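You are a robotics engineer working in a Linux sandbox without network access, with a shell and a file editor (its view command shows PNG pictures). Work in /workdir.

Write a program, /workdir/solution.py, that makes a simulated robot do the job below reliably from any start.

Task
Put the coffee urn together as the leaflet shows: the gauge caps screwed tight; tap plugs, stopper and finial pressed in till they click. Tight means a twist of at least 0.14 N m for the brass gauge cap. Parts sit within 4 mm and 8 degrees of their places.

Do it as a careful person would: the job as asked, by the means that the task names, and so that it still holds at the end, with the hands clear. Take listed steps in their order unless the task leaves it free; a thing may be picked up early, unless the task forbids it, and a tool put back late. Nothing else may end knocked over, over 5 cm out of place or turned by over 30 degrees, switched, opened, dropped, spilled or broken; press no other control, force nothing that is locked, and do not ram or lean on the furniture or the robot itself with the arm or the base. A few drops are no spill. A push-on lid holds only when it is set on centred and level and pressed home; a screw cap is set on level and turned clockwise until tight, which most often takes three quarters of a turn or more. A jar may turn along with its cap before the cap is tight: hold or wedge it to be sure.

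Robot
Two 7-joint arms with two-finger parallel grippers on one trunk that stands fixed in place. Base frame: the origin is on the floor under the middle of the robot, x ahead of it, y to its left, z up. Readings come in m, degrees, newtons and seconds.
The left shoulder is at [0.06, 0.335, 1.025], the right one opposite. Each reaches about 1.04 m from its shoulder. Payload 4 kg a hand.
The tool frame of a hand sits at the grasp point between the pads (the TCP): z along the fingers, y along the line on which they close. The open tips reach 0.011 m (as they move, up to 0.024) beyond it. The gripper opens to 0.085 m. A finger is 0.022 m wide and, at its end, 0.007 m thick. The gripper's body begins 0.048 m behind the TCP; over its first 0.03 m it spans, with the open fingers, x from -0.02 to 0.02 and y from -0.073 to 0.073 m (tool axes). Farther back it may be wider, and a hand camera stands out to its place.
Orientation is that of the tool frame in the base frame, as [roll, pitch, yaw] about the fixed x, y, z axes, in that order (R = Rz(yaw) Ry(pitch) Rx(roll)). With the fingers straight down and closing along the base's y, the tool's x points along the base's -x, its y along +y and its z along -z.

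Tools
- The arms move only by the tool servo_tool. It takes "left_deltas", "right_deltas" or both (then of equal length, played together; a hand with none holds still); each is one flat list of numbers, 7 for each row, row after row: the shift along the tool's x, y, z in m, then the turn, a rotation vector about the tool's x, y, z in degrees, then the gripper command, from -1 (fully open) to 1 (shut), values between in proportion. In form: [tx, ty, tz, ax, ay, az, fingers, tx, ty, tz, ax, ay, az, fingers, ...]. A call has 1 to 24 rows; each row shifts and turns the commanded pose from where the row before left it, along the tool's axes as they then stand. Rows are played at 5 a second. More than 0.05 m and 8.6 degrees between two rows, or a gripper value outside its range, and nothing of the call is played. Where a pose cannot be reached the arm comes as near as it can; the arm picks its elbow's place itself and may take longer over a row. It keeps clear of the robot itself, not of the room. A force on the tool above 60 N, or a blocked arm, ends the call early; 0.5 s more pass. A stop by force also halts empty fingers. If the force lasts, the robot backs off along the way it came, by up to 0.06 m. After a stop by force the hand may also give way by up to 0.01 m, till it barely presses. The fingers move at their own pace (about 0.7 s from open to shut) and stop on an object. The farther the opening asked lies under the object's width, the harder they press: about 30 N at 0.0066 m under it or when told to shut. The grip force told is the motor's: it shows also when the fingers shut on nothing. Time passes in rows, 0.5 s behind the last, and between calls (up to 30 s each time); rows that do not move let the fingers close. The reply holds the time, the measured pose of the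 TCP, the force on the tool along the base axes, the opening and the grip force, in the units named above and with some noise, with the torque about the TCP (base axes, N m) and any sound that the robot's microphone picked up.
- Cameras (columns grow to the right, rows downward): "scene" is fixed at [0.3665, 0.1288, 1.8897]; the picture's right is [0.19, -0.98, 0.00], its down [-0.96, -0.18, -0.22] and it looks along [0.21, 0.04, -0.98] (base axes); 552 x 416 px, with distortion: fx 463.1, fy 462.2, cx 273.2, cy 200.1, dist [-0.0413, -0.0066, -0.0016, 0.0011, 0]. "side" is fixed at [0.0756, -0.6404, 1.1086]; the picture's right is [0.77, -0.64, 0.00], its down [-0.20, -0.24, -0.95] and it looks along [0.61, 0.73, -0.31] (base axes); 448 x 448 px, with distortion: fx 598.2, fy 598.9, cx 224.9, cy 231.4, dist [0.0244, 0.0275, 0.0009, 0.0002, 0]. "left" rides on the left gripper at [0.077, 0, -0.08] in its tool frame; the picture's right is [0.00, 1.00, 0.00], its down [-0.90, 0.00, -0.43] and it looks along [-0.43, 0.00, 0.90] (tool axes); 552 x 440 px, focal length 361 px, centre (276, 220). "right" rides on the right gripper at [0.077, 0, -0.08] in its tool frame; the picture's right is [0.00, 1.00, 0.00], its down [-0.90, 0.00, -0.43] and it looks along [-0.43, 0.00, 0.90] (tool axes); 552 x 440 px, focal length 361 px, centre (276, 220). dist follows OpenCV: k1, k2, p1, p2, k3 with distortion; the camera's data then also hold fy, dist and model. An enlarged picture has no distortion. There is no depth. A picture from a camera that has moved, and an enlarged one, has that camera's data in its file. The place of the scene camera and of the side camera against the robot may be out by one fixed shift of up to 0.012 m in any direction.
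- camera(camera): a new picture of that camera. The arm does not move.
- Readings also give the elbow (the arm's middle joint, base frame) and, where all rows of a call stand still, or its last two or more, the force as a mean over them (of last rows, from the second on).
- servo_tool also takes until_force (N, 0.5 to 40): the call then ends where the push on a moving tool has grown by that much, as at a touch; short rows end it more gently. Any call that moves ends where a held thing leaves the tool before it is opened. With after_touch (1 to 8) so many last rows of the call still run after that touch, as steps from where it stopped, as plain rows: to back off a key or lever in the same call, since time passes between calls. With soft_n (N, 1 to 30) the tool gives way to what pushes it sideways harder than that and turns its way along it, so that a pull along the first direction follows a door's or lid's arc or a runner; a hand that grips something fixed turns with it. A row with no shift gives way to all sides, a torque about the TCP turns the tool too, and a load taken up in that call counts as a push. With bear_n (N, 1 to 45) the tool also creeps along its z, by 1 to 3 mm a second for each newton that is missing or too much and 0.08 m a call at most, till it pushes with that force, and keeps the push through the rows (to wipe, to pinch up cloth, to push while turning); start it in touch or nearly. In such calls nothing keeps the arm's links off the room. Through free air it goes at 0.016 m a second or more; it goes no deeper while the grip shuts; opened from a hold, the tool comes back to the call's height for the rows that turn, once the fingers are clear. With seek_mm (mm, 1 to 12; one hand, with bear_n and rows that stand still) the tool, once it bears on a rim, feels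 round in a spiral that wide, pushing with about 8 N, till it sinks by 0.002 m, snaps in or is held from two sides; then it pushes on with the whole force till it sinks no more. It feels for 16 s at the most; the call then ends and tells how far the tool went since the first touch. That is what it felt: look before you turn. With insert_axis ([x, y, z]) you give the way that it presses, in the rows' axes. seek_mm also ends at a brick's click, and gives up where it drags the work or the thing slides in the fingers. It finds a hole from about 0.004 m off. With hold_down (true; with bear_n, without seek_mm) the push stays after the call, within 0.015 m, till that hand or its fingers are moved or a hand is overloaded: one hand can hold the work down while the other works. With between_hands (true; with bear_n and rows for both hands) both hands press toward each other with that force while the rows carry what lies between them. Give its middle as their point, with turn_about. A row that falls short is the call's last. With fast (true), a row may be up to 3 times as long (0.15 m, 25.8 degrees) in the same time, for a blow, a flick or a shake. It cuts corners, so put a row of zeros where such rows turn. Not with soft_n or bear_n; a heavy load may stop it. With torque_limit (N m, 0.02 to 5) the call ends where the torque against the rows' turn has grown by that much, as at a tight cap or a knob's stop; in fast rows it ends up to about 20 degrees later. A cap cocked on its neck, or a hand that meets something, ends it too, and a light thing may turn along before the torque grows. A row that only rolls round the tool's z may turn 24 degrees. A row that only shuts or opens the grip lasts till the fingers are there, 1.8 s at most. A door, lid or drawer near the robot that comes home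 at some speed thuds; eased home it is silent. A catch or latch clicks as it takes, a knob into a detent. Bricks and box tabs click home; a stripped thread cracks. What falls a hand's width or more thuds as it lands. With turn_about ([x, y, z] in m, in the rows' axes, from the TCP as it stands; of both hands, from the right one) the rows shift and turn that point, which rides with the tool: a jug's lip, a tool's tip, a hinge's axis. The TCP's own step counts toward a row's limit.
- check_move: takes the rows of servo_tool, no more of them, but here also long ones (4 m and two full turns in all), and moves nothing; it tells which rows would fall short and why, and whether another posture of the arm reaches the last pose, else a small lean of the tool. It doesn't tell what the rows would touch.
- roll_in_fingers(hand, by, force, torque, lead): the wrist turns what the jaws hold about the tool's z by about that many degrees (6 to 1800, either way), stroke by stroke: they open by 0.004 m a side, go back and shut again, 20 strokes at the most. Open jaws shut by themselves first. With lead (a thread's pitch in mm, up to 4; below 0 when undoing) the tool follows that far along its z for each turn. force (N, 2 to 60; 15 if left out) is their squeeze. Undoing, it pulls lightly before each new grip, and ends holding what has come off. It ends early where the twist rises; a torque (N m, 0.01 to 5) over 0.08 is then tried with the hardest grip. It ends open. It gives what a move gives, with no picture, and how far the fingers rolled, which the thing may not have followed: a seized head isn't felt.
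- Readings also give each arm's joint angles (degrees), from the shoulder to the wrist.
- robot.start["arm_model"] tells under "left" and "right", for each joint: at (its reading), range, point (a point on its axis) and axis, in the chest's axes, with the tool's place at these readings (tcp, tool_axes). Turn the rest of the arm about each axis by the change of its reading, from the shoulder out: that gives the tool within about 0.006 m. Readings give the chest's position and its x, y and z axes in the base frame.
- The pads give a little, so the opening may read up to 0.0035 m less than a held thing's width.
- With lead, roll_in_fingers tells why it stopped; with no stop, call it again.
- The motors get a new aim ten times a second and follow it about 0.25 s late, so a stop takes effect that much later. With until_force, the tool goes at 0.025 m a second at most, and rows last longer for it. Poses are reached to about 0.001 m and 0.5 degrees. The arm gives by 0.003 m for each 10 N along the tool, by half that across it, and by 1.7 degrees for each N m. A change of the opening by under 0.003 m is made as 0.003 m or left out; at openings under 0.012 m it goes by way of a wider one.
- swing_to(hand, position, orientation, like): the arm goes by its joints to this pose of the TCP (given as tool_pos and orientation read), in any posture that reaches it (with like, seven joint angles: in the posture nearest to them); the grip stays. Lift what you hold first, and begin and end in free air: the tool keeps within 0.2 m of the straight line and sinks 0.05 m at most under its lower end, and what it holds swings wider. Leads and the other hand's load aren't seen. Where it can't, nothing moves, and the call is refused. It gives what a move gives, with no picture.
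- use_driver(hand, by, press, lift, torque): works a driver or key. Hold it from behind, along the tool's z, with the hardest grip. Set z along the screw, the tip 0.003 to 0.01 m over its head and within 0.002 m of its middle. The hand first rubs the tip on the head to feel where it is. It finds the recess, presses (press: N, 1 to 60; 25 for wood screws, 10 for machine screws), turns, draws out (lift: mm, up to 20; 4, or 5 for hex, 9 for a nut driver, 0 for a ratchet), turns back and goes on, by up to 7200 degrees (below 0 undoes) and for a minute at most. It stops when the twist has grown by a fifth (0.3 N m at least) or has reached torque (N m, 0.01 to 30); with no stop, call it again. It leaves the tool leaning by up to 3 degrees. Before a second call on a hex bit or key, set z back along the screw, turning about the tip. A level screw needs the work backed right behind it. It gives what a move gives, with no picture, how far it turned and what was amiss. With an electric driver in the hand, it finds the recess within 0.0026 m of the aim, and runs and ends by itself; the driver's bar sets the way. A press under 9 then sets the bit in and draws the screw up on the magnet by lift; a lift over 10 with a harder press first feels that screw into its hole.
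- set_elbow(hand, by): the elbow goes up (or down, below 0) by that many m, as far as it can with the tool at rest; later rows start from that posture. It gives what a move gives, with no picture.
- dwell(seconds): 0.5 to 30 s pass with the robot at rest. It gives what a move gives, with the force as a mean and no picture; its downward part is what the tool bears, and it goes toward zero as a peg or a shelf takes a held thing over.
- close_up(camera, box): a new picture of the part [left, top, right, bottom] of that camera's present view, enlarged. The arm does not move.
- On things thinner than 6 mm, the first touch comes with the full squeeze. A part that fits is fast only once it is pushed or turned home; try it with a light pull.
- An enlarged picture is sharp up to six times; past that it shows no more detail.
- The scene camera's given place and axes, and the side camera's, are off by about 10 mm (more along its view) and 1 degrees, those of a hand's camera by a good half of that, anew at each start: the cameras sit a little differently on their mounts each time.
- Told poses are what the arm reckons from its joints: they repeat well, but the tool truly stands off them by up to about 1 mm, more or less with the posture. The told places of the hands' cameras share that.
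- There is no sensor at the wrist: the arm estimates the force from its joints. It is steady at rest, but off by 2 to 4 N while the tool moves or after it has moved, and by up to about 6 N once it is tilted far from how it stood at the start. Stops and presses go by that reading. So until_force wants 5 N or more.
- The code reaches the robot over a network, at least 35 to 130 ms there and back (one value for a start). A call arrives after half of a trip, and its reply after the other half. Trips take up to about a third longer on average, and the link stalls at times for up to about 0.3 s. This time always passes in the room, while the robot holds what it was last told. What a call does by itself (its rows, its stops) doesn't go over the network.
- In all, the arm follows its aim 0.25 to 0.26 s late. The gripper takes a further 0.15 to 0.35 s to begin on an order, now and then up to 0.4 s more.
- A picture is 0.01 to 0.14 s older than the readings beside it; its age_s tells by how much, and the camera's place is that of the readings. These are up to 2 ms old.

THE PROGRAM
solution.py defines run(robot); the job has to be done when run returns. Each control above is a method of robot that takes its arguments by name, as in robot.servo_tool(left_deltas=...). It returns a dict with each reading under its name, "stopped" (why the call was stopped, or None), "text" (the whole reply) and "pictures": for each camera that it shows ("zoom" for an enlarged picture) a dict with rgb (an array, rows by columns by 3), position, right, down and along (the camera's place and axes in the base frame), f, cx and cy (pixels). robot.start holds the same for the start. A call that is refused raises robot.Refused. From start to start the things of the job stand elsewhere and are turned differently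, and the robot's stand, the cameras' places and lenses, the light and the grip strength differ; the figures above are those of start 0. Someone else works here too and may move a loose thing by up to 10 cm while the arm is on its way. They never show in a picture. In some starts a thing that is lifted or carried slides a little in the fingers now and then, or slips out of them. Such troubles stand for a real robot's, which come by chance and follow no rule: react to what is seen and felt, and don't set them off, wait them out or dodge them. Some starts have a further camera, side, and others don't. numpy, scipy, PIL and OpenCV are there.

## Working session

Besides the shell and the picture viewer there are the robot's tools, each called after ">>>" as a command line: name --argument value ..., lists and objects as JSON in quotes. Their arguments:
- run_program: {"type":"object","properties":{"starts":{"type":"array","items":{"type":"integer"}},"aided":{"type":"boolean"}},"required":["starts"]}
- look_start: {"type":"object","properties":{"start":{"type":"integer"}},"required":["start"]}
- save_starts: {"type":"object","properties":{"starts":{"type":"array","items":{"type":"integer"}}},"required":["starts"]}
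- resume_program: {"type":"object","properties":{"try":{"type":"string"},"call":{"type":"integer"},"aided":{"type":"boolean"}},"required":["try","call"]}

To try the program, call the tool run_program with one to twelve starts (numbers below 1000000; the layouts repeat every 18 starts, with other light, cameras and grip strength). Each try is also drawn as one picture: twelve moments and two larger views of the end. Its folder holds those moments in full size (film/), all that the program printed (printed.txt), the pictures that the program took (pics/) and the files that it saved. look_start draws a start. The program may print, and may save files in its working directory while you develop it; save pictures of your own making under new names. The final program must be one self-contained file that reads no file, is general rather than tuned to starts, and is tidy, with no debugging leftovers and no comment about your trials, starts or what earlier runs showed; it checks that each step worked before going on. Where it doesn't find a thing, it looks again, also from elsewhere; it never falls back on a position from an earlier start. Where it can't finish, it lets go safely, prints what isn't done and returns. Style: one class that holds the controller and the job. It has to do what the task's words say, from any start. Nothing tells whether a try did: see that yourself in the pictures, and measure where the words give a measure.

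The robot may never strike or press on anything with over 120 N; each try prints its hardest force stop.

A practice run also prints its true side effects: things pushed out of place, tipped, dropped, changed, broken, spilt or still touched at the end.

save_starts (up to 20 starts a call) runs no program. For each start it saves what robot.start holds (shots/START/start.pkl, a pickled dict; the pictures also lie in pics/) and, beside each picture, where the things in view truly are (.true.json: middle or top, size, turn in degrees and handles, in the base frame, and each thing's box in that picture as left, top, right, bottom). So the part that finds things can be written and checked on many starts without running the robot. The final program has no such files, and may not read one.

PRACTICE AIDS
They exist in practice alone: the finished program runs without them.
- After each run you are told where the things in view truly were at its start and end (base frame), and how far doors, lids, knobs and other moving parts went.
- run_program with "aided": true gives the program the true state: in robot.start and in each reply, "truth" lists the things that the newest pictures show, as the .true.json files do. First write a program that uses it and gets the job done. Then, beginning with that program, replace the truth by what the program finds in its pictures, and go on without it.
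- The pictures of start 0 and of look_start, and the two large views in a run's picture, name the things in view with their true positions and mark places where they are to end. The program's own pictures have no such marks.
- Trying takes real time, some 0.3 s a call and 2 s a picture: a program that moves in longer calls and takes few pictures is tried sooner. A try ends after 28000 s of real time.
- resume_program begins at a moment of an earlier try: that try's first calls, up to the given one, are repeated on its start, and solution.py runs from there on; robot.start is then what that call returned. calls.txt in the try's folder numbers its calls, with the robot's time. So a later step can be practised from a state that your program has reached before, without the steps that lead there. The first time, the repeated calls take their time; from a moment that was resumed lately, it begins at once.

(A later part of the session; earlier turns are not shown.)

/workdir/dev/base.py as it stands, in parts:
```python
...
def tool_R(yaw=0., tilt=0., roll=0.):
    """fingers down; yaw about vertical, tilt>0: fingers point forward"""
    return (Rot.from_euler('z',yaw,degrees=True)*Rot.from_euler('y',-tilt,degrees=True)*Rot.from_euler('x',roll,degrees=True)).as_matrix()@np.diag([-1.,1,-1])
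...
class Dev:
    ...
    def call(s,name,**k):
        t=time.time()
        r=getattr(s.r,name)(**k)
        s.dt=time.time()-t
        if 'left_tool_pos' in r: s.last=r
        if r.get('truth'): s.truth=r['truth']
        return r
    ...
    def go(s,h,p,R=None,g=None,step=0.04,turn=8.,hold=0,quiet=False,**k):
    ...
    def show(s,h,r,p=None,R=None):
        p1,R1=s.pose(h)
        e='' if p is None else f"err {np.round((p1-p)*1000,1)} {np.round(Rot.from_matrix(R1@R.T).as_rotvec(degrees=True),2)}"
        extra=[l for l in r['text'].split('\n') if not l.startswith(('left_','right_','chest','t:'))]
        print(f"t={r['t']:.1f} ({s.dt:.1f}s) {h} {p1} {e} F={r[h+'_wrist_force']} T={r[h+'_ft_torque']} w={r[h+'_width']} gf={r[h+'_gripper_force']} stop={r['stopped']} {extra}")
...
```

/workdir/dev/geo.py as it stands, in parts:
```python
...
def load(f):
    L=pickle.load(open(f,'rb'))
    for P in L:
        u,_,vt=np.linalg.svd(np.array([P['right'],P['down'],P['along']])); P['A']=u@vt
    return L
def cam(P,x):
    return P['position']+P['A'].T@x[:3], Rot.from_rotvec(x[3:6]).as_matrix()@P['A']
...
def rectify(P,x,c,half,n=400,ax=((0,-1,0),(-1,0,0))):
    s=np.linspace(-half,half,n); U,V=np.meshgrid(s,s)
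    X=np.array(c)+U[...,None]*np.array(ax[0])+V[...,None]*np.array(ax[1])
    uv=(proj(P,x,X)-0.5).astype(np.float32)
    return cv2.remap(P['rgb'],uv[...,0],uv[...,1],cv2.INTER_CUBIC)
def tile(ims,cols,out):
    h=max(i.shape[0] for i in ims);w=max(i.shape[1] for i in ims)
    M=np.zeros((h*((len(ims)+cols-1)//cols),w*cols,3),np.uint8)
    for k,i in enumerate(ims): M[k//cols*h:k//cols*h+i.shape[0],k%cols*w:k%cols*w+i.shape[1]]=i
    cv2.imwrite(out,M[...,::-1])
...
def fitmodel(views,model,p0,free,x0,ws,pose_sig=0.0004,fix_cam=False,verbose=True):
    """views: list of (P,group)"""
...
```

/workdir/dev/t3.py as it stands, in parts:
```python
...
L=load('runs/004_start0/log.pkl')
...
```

View /workdir/v/a.png

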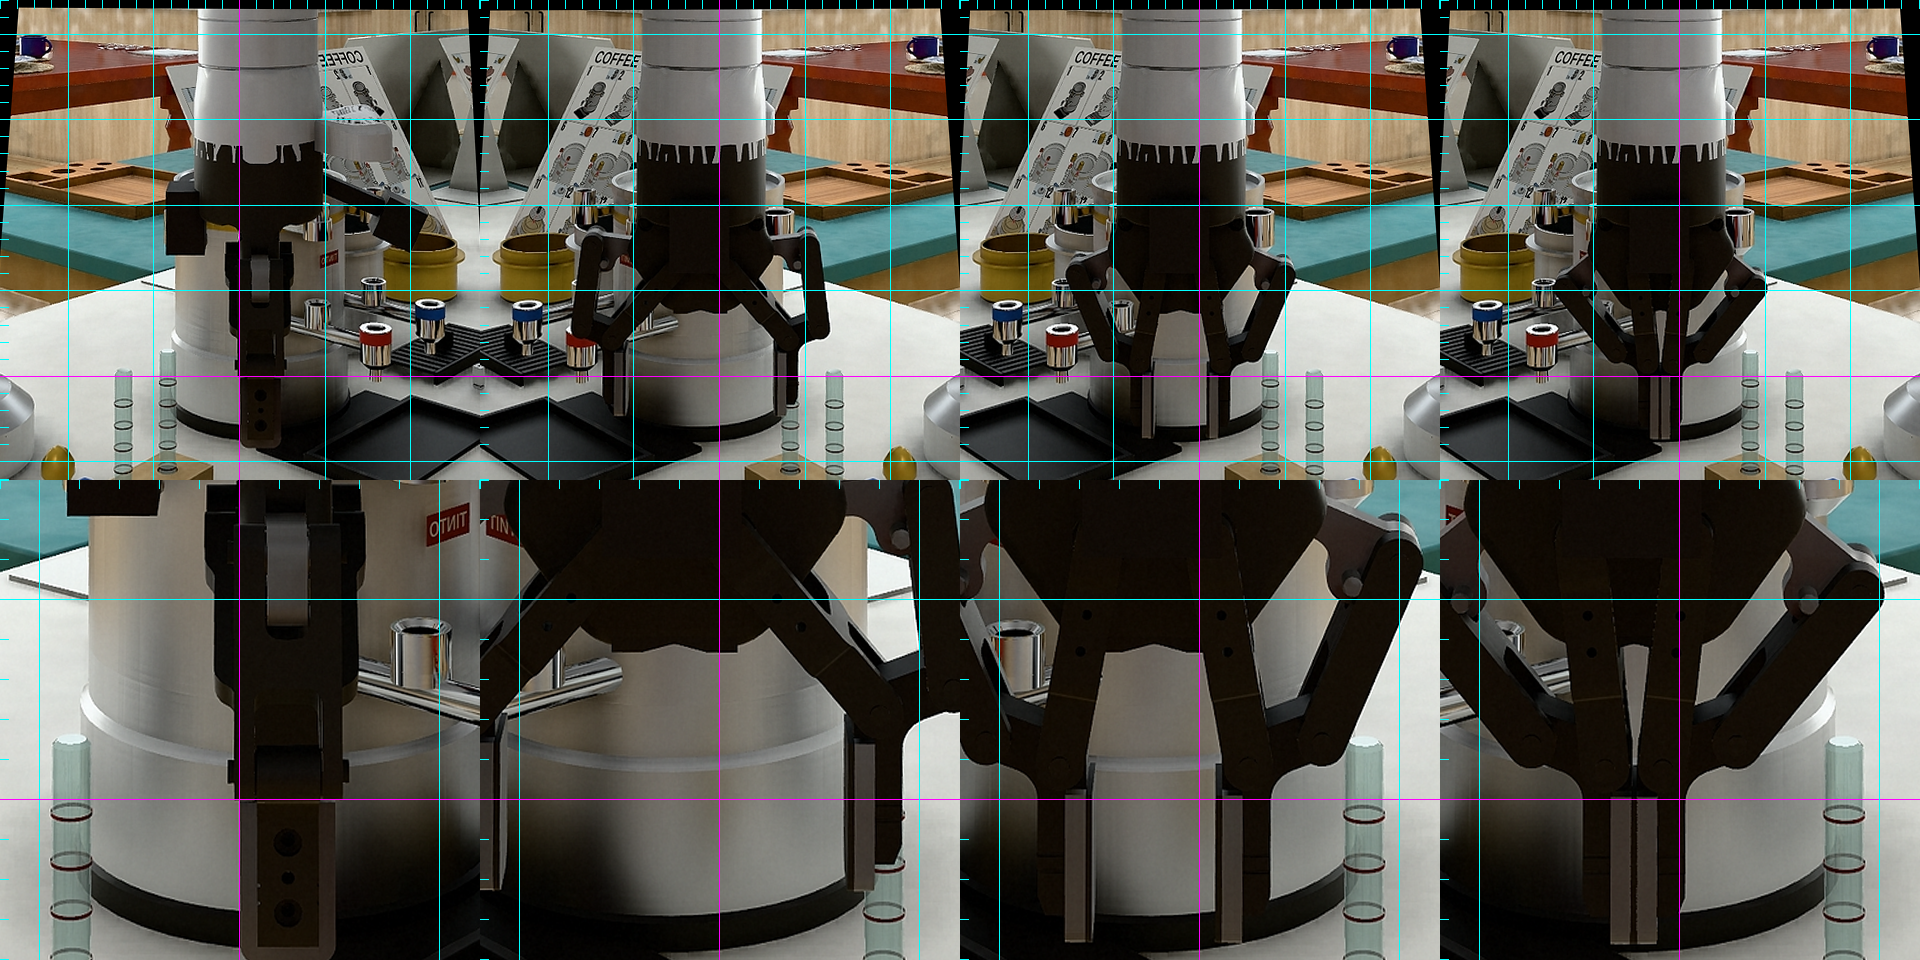

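View /workdir/v/b.png

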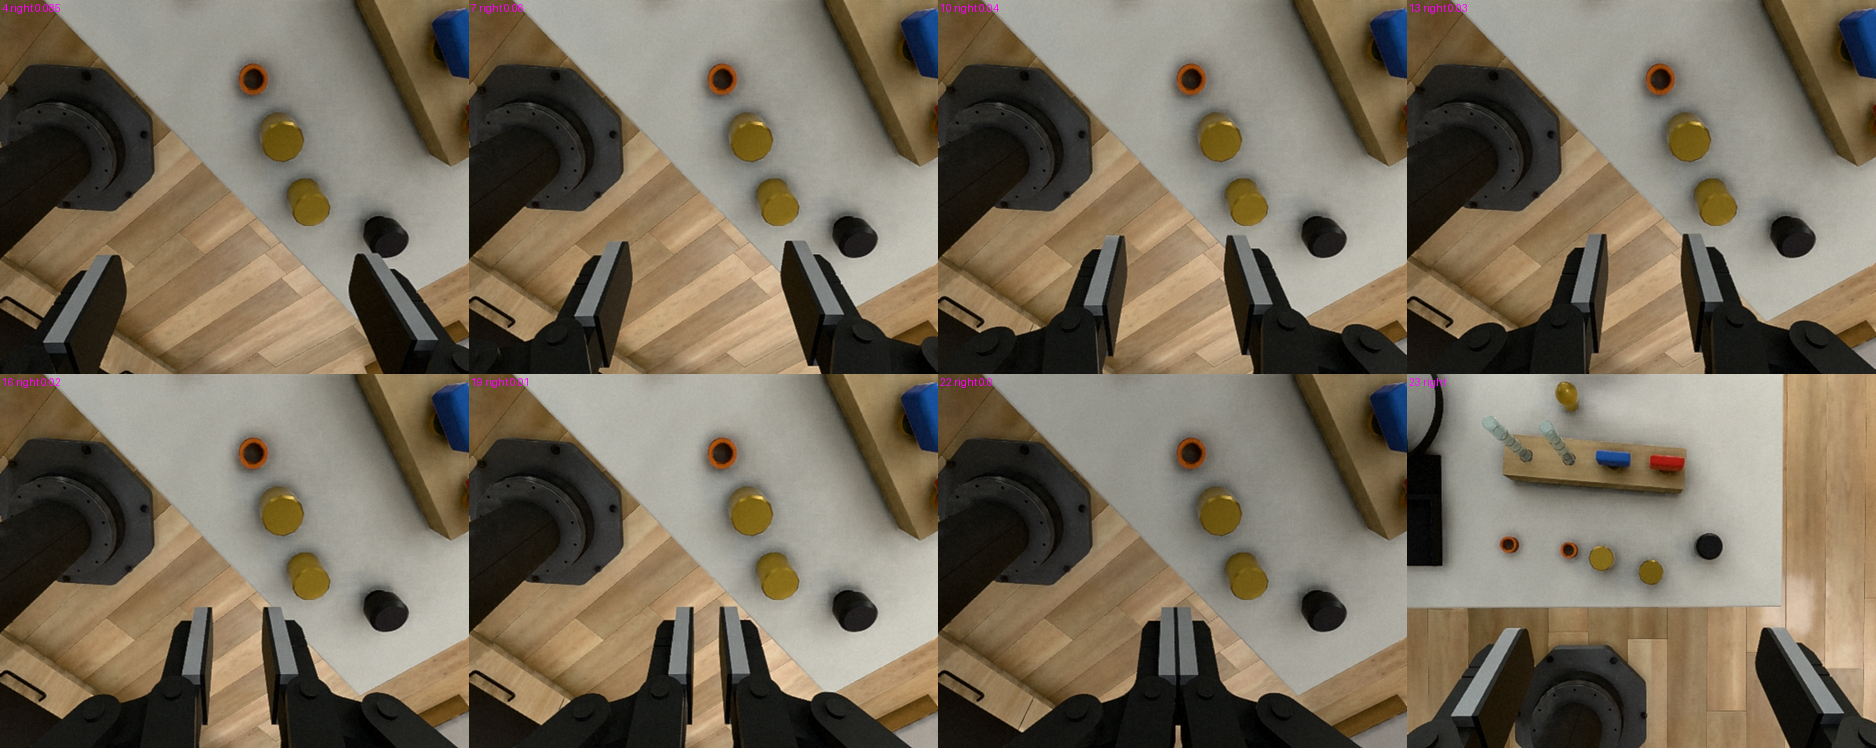

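```bash
cd /workdir; cat > dev/t6.py <<'EOF'
from geo import *
import t4
from t3 import L
p,x,e=pickle.load(open('dev/urn1.pkl','rb'))
s=1.009
for k in p:
    if k in('x','y','yaw'): continue
    p[k]=0.85+(p[k]-0.85)*s if k[0]=='z' else p[k]*s
p.update(gy=.04,ty=.04,gx=.094,tx=.150,fy=.099,fx=0,px=.1895,zd=.9095,rm=.0572,zm=.9078,rm2=.0556); x[2]-=.0032; p['x']+=0.0005
views=[(L[i],i//6) for i in range(54) if i%6 in(1,2,3,4,5)]
p,x,e,G=fitmodel(views,t4.model,p,[k for k in p if k not in('pb','pw','zc2','gy','ty','gx','tx','fx','fy')],x,[.001,.0007,.0005,.0005])
pickle.dump((p,x,e),open('dev/urn2.pkl','wb'))
EOF
python3 dev/t6.py
```

```text
w 0.001 n 18401 mad 0.09584820147566274 cam [-4.5806 -5.3122  2.2929] [0.011  0.5882 0.598 ]
w 0.0007 n 18392 mad 0.08708753001149647 cam [-4.5745 -5.3578  2.3281] [0.0173 0.589  0.5968]
w 0.0005 n 18170 mad 0.0839551085286937 cam [-4.5832 -5.4159  2.4192] [0.0216 0.5878 0.6031]
w 0.0005 n 18164 mad 0.08348072492885035 cam [-4.5857 -5.4239  2.4306] [0.0223 0.5874 0.6046]
{'col': (933, 0.11), 'f': (445, 0.07), 'f2': (526, 0.09), 'f3': (545, 0.13), 'front': (680, 0.06), 'l': (1040, 0.13), 'l2': (1058, 0.11), 'm': (953, 0.08), 'm2': (995, 0.1), 'rim': (1063, 0.07), 'rim2': (945, 0.07), 'rim3': (1032, 0.07), 'side0': (533, 0.05), 'side1': (550, 0.06), 't': (1197, 0.06), 't2': (1154, 0.06), 't3': (1170, 0.09), 'u': (1020, 0.08), 'u2': (1133, 0.09), 'u3': (1192, 0.13)}
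{'x': 715.4, 'y': 108.84, 'yaw': -1.21, 'zr': 918.11, 'rr': 76.42, 'rr2': 73.17, 'rr3': 71.55, 'zr3': 916.58, 'zd': 910.31, 'rm': 57.82, 'rm2': 55.66, 'zm': 907.88, 'zu': 915.39, 'ru': 9.59, 'ru2': 7.88, 'ru3': 6.62, 'zu3': 913.91, 'zl': 836.46, 'rl': 10.62, 'rl2': 8.65, 'zt': 828.65, 'rt': 12.19, 'rt2': 7.65, 'rt3': 6.56, 'zt3': 827.11, 'zf': 906.11, 'rf': 14.99, 'rf2': 12.27, 'rf3': 11.15, 'zf3': 904.67, 'px': 190.0, 'py': 76.64, 'zp': 723.88, 'zw': 732.07, 'z0': 721.53, 'rc': 11.61, 'zc': 903.42}
pose err [[0.2, 0.09, -0.06], [0.06, 0.12, 0.28], [0.24, -0.06, -0.01], [0.21, 0.09, -0.22], [-0.12, 0.15, -0.08], [-0.1, -0.16, 0.16], [0.19, -0.13, 0.44], [-0.02, 0.04, 0.01], [-0.65, -0.14, -0.52]]
```

```bash
cd /workdir; cat > dev/t7.py <<'EOF'
from geo import *
import t4
from t3 import L
p,xl,e=pickle.load(open('dev/urn2.pkl','rb'))
# right camera from the urn
xr=np.r_[-.0028,-.0008,.0003,np.radians([.25,-.55,-.11])]
views=[(L[i],0) for i in range(122,127)]+[(L[i],1) for i in (130,131)]
_,xr,er,_=fitmodel(views,t4.model,p,[],xr,[.004,.003,.002,.0015,.001,.001,.0007,.0005],pose_sig=.00005)
pickle.dump((xl,xr),open('dev/cams0.pkl','wb'))
def prof(i,x,c,h,step=.002):
    P=L[i]; d=np.array(c)-cam(P,x)[0]; d[2]=0; d/=np.linalg.norm(d)
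    im=rectify(P,x,c,h,620,(np.array([d[1],-d[0],0]),np.array([0,0,-1.])))
    for k in range(-80,200,2):
        v=int(round(((c[2]-0.72-k/1000)/h+1)/2*619)); u=int(round((k/1000/h+1)/2*619))
        if k%10==0:
            im2=im.copy(); cv2.line(im2,(0,v),(619,v),(255,0,255),1); cv2.line(im2,(u,0),(u,619),(255,0,255),1); im=cv2.addWeighted(im,.6,im2,.4,0)
            cv2.putText(im,str(k),(10,v),0,.4,(0,255,255)); cv2.putText(im,str(k),(u,20),0,.4,(0,255,255))
    return im
tile([prof(83,xl,[.769,.288,.78],.075),prof(84,xl,[.785,.478,.75],.062),prof(85,xl,[.597,.505,.735],.045),prof(94,xr,[.835,-.137,.765],.075),prof(95,xr,[.645,-.122,.777],.06),prof(96,xr,[.641,-.172,.75],.025)],3,'v/a.png')
tile([prof(98,xr,[.549,-.276,.735],.02),prof(99,xr,[.718,-.119,.74],.025),prof(97,xr,[.546,-.117,.725],.015),prof(130,xr,[.5654,.069,.81],.035),prof(129,xr,[.6214,.069,.895],.03),prof(132,xr,[.7154,.01,.895],.03)],3,'v/b.png')
EOF
python3 dev/t7.py
```

```text
w 0.004 n 2406 mad 0.3777917969782369 cam [-2.4203 -1.768  -0.3031] [ 0.4462 -0.6212 -0.2391]
w 0.003 n 2441 mad 0.2691917881848955 cam [-1.9764 -1.5037 -0.5761] [ 0.416  -0.5633 -0.2225]
w 0.002 n 2426 mad 0.19447469854025928 cam [-1.7099 -1.3949 -0.8409] [ 0.3971 -0.5316 -0.2295]
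w 0.0015 n 2384 mad 0.16295999560778354 cam [-1.4843 -1.3902 -1.0082] [ 0.3907 -0.5056 -0.2356]
w 0.001 n 2308 mad 0.13793919807806904 cam [-1.3357 -1.4619 -1.1168] [ 0.3944 -0.4884 -0.2394]
w 0.001 n 2283 mad 0.1352974710562229 cam [-1.3468 -1.5244 -1.1245] [ 0.4019 -0.4904 -0.2399]
w 0.0007 n 2197 mad 0.12576838921143868 cam [-1.4246 -1.5998 -1.1744] [ 0.4096 -0.502  -0.2439]
w 0.0005 n 2091 mad 0.11952157837867623 cam [-1.4723 -1.6434 -1.2071] [ 0.4141 -0.5097 -0.2455]
{'col': (80, 0.1), 'f': (63, 0.06), 'f2': (59, 0.12), 'f3': (54, 0.16), 'front': (62, 0.05), 'l': (149, 0.14), 'l2': (171, 0.14), 'm': (116, 0.1), 'm2': (88, 0.1), 'rim': (122, 0.1), 'rim2': (90, 0.15), 'rim3': (82, 0.17), 'side0': (109, 0.16), 'side1': (98, 0.33), 't': (127, 0.06), 't2': (165, 0.13), 't3': (126, 0.18), 'u': (113, 0.09), 'u2': (114, 0.18), 'u3': (103, 0.12)}
{}
pose err [[-0.0, 0.02, 0.02], [0.0, -0.01, -0.02]]
```

View /workdir/v/a.png

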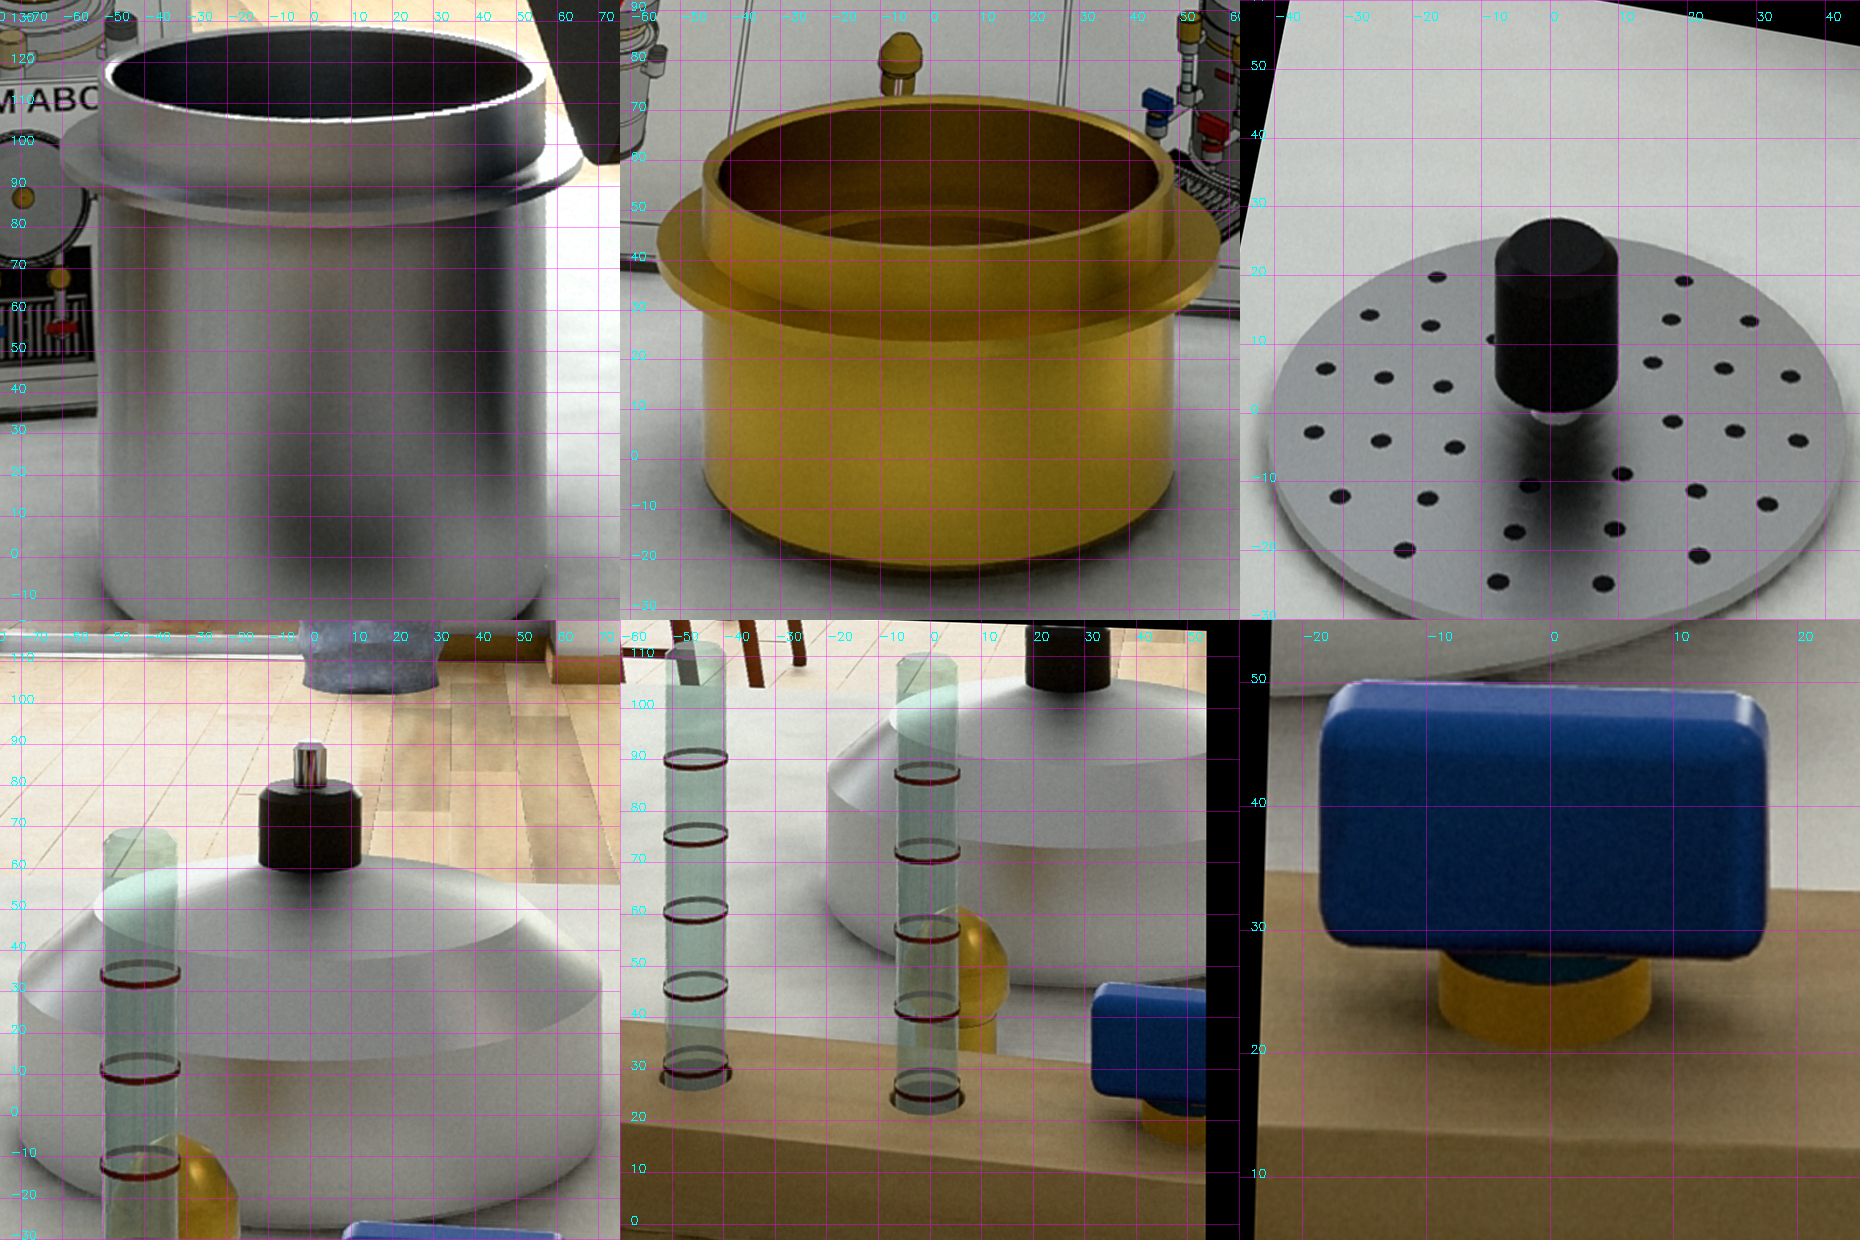

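View /workdir/v/b.png

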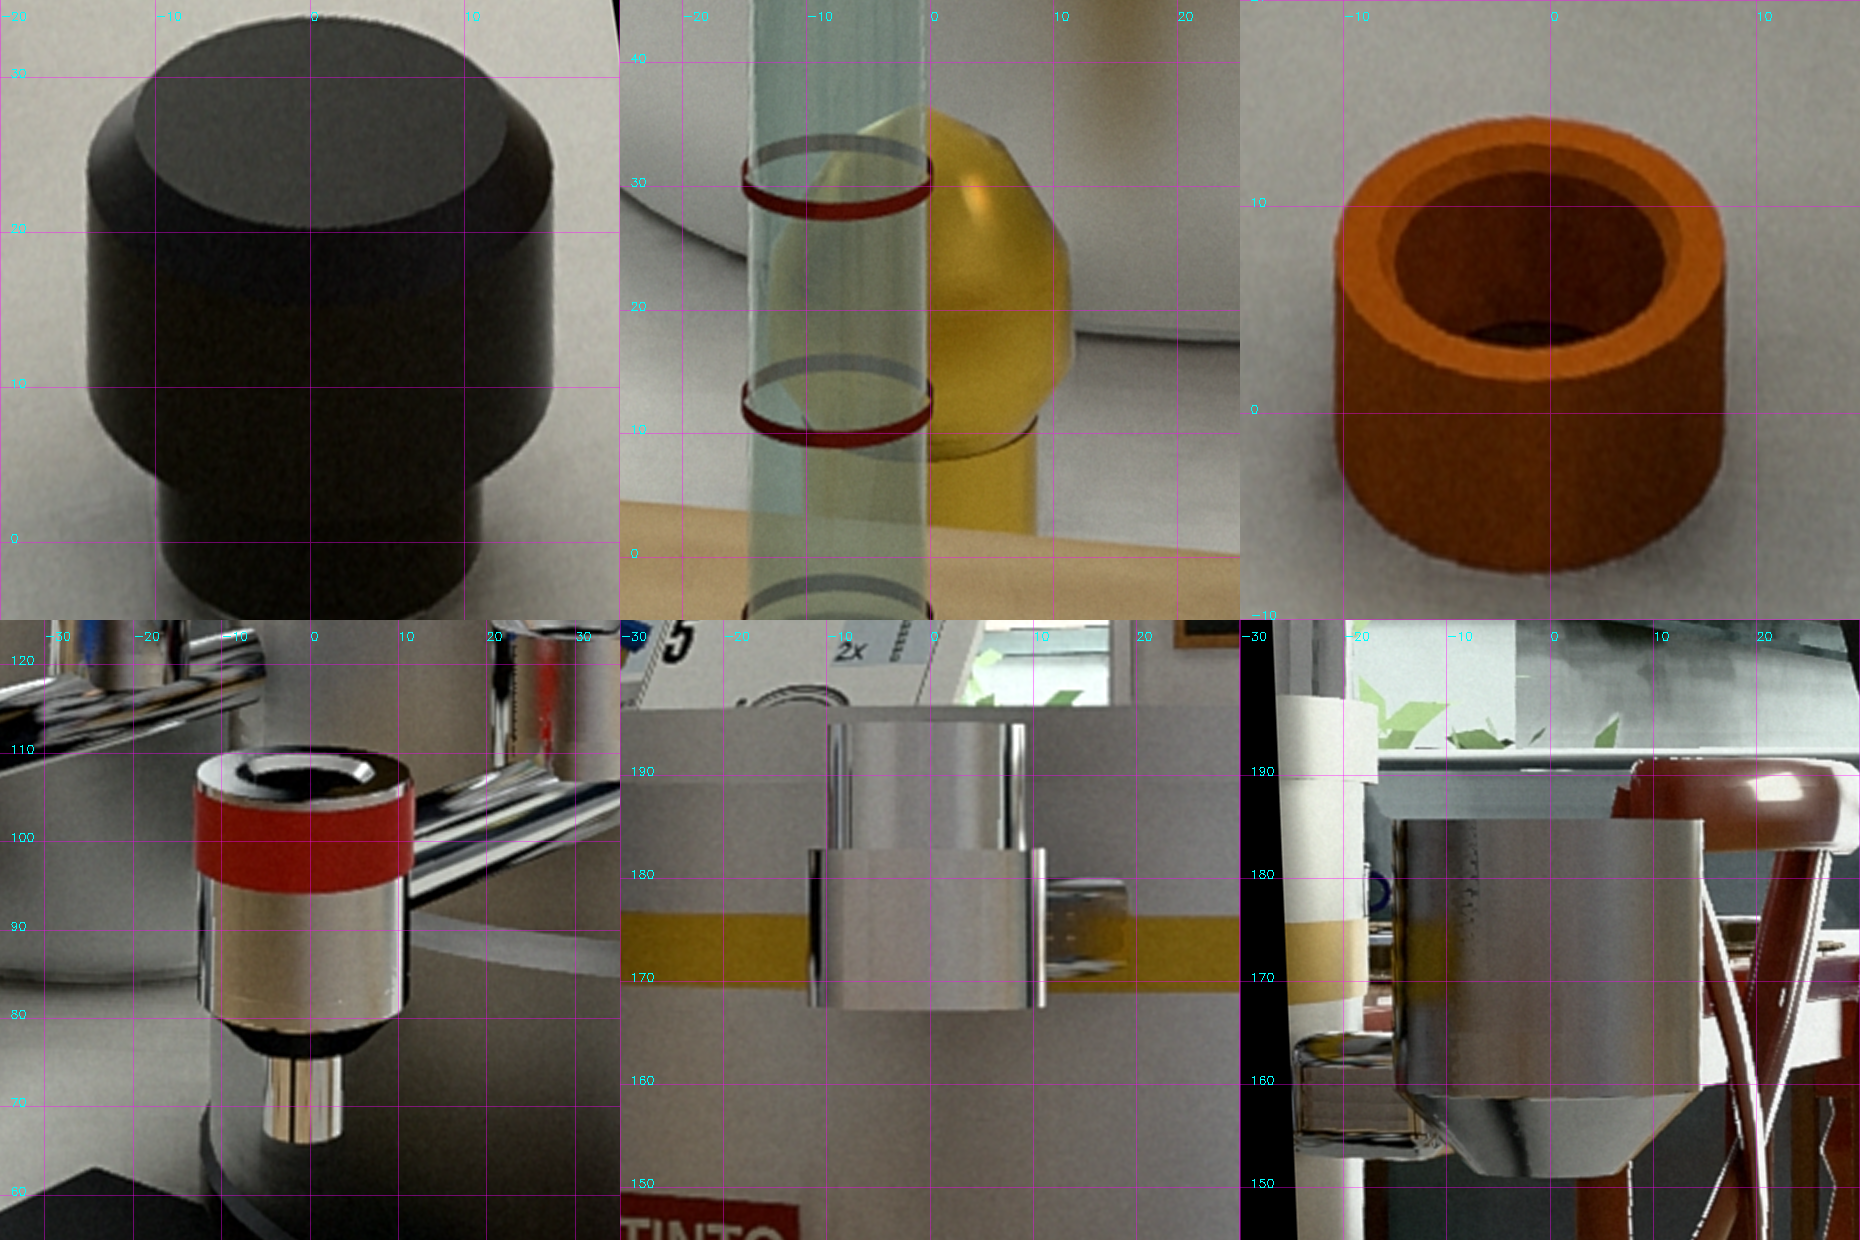

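```bash
cd /workdir; cat >> dev/base.py <<'EOF'
def hand(yaw,tilt): return tool_R(yaw+180,-tilt)
def tip(w): return 0.0243-0.05715*(1-np.sqrt(1-((w/2-0.0062)/0.05715)**2))
def grasp(xy,zlow,yaw,tilt,w,a=0.003):
    R=hand(yaw,tilt); hd=np.array([np.cos(np.radians(yaw)),np.sin(np.radians(yaw)),0])
    return np.array([xy[0],xy[1],zlow])-a*hd-R@np.array([-0.011,0,tip(w)]),R
EOF
cat > dev/e4.py <<'EOF'
def run(robot):
    d=Dev(robot)
    d.go('left',[0.4,0.45,1.1],tool_R(0,0))
    d.go('right',[0.48,-0.2,1.0],tool_R(-90,0))
    R=hand(20,25)
    rng=np.random.default_rng(0)
    for k in range(4):
        p=np.array([0.58,-0.1,0.98])+rng.uniform(-.05,.05,3)
        print('---')
        d.go('right',p,R)
        r=d.call('dwell',seconds=0.5); d.show('right',r,p,R)
        r=d.call('servo_tool',right_deltas=[0,0,0,0,0,0,-1]); d.show('right',r,p,R)
        for j in range(3): d.go('right',p,R)
        for j in range(3):
            r=d.call('servo_tool',right_deltas=[0.0003,0,0,0,0,0,-1]); d.show('right',r,p,R)
        p=p-[0,0,0.03]
        d.go('right',p,R,step=0.01)
        d.go('right',p,R)
    r=d.call('check_move',right_deltas=[0,0,0.3,0,0,0,-1]); print(r)
    r=d.call('swing_to',hand='right',position=[0.5,-0.3,1.05],orientation=[180,-20,0]); print(r['text'])
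    r=d.call('set_elbow',hand='right',by=0.1); print(r['text'])
EOF
cat dev/base.py dev/e4.py > solution.py
```

```text
(no output)
```

>>> run_program --starts '[0]'

```text
start 0: the program ran to its end; ended at 52 s after 49 calls; force stops 0; side effects: none; picture: runs/006_start0/film.png
truly, at the start (base frame, m): inner coffee pot middle [0.769, 0.288, 0.78], turned -90.0 degrees; brass filter basket middle [0.785, 0.478, 0.75], turned -98.0 degrees; water spreader middle [0.597, 0.505, 0.733], turned -81.0 degrees; domed urn lid middle [0.835, -0.137, 0.765], turned -102.0 degrees; urn drip tray middle [0.545, 0.327, 0.73], turned -81.0 degrees; black drip grid middle [0.65, 0.311, 0.734], turned -90.0 degrees; gauge glass middle [0.648, -0.075, 0.777], turned -95.0 degrees; orange gauge seal middle [0.552, -0.048, 0.724], turned -111.0 degrees; gauge glass middle [0.645, -0.122, 0.777], turned -95.0 degrees; orange gauge seal middle [0.546, -0.117, 0.724], turned -94.0 degrees; brass finial middle [0.718, -0.119, 0.738], turned -112.0 degrees; brass gauge cap middle [0.536, -0.157, 0.734], turned -94.0 degrees; blue tap plug middle [0.641, -0.172, 0.748], turned -95.0 degrees; brass gauge cap middle [0.52, -0.212, 0.734], turned -87.0 degrees; red tap plug middle [0.636, -0.228, 0.748], turned -95.0 degrees; black filler stopper middle [0.549, -0.276, 0.734], turned -121.0 degrees
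truly, at the end (base frame, m): inner coffee pot middle [0.769, 0.288, 0.78], turned -90.0 degrees; brass filter basket middle [0.785, 0.478, 0.75], turned -98.0 degrees; water spreader middle [0.597, 0.505, 0.733], turned -81.0 degrees; domed urn lid middle [0.835, -0.137, 0.765], turned -102.0 degrees; urn drip tray middle [0.545, 0.327, 0.73], turned -81.0 degrees; black drip grid middle [0.65, 0.311, 0.734], turned -90.0 degrees; gauge glass middle [0.648, -0.075, 0.777], turned -95.0 degrees; orange gauge seal middle [0.552, -0.048, 0.724], turned -111.0 degrees; gauge glass middle [0.645, -0.122, 0.777], turned -95.0 degrees; orange gauge seal middle [0.546, -0.117, 0.724], turned -94.0 degrees; brass finial middle [0.718, -0.119, 0.738], turned -112.0 degrees; brass gauge cap middle [0.536, -0.157, 0.734], turned -94.0 degrees; blue tap plug middle [0.641, -0.172, 0.748], turned -95.0 degrees; brass gauge cap middle [0.52, -0.212, 0.734], turned -87.0 degrees; red tap plug middle [0.636, -0.228, 0.748], turned -95.0 degrees; black filler stopper middle [0.549, -0.276, 0.734], turned -121.0 degrees
 of: [210.0, -230.0]"]
t=45.4 (0.3s) right [ 0.6229 -0.0676  0.9305] err [-0.6  0.8  0.2] [-0.29  0.   -0.13] F=[-0.2, 0.1, 0.8] T=[-0.06, 0.03, -0.01] w=0.0853 gf=0.0 stop=None ["right joints allow a turn about the tool's z of: [210.0, -230.0]"]
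t=46.2 (0.2s) right [ 0.623  -0.0676  0.9305] err [-0.5  0.8  0.2] [-0.29  0.   -0.13] F=[-0.2, 0.2, 0.8] T=[-0.07, 0.02, -0.02] w=0.0853 gf=0.1 stop=None ["right joints allow a turn about the tool's z of: [210.0, -230.0]"]
t=47.7 (0.5s) right [ 0.6239 -0.0683  0.9005] err [0.4 0.1 0.2] [ 0.22  0.19 -0.07] F=[0.0, -0.4, 2.5] T=[-0.06, 0.2, 0.11] w=0.0853 gf=0.0 stop=None ["right joints allow a turn about the tool's z of: [220.0, -230.0]"]
t=48.5 (0.3s) right [ 0.6242 -0.0686  0.901 ] err [ 0.7 -0.2  0.7] [0.17 0.06 0.28] F=[0.3, -0.6, 2.6] T=[-0.02, 0.22, 0.15] w=0.0853 gf=0.0 stop=None ["right joints allow a turn about the tool's z of: [220.0, -230.0]"]
{'stopped': None, 'text': 'every row is in reach', 'every row is in reach': '', 'pictures': {}}
t: 50.8
left_tool_pos: [0.3998, 0.4499, 1.1004]
left_orientation: [179.9, -0.1, 179.9]
left_wrist_force: [-0.4, 1.1, -0.9]
left_ft_torque: [-0.25, -0.2, -0.07]
left_width: 0.0853
left_gripper_force: 0.2
left_joint angles: [-75.7, 22.3, -80.5, 88.0, 22.0, 88.4, 175.4]
left_elbow: [0.0869, 0.4812, 1.4171]
right_tool_pos: [0.4997, -0.3002, 1.0495]
right_orientation: [-179.8, -20.1, -0.1]
right_wrist_force: [0.8, 0.8, 1.0]
right_ft_torque: [-0.16, 0.14, -0.17]
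right_width: 0.0853
right_gripper_force: 0.1
right_joint angles: [0.0, 5.3, -5.2, 103.9, 2.6, 50.7, -6.4]
right_elbow: [0.098, -0.3352, 1.4441]
chest position: [-0.0001, -0.0001, 1.0248]
chest axes: [[1.0, -0.0001, 0.0], [0.0001, 1.0, 0.0], [0.0, 0.0, 1.0]]
t: 51.7
left_tool_pos: [0.3997, 0.45, 1.1004]
left_orientation: [179.9, -0.1, 179.9]
left_wrist_force: [-0.4, 1.0, -0.8]
left_ft_torque: [-0.25, -0.21, -0.06]
left_width: 0.0853
left_gripper_force: 0.0
left_joint angles: [-75.8, 22.2, -80.5, 88.0, 22.0, 88.4, 175.4]
left_elbow: [0.0869, 0.4812, 1.4171]
right_tool_pos: [0.4997, -0.3002, 1.0499]
right_orientation: [-179.8, -20.1, 0.0]
right_wrist_force: [0.7, 0.9, 0.9]
right_ft_torque: [-0.16, 0.14, -0.16]
right_width: 0.0853
right_gripper_force: 0.1
right_joint angles: [0.0, 5.3, -5.2, 103.8, 2.7, 50.9, -6.4]
right_elbow: [0.098, -0.3352, 1.4441]
right hand out of reach, approached as far as the arm can: row 1
chest position: [-0.0001, -0.0001, 1.0248]
chest axes: [[1.0, 0.0, 0.0], [0.0, 1.0, 0.0], [0.0, 0.0, 1.0]]
```

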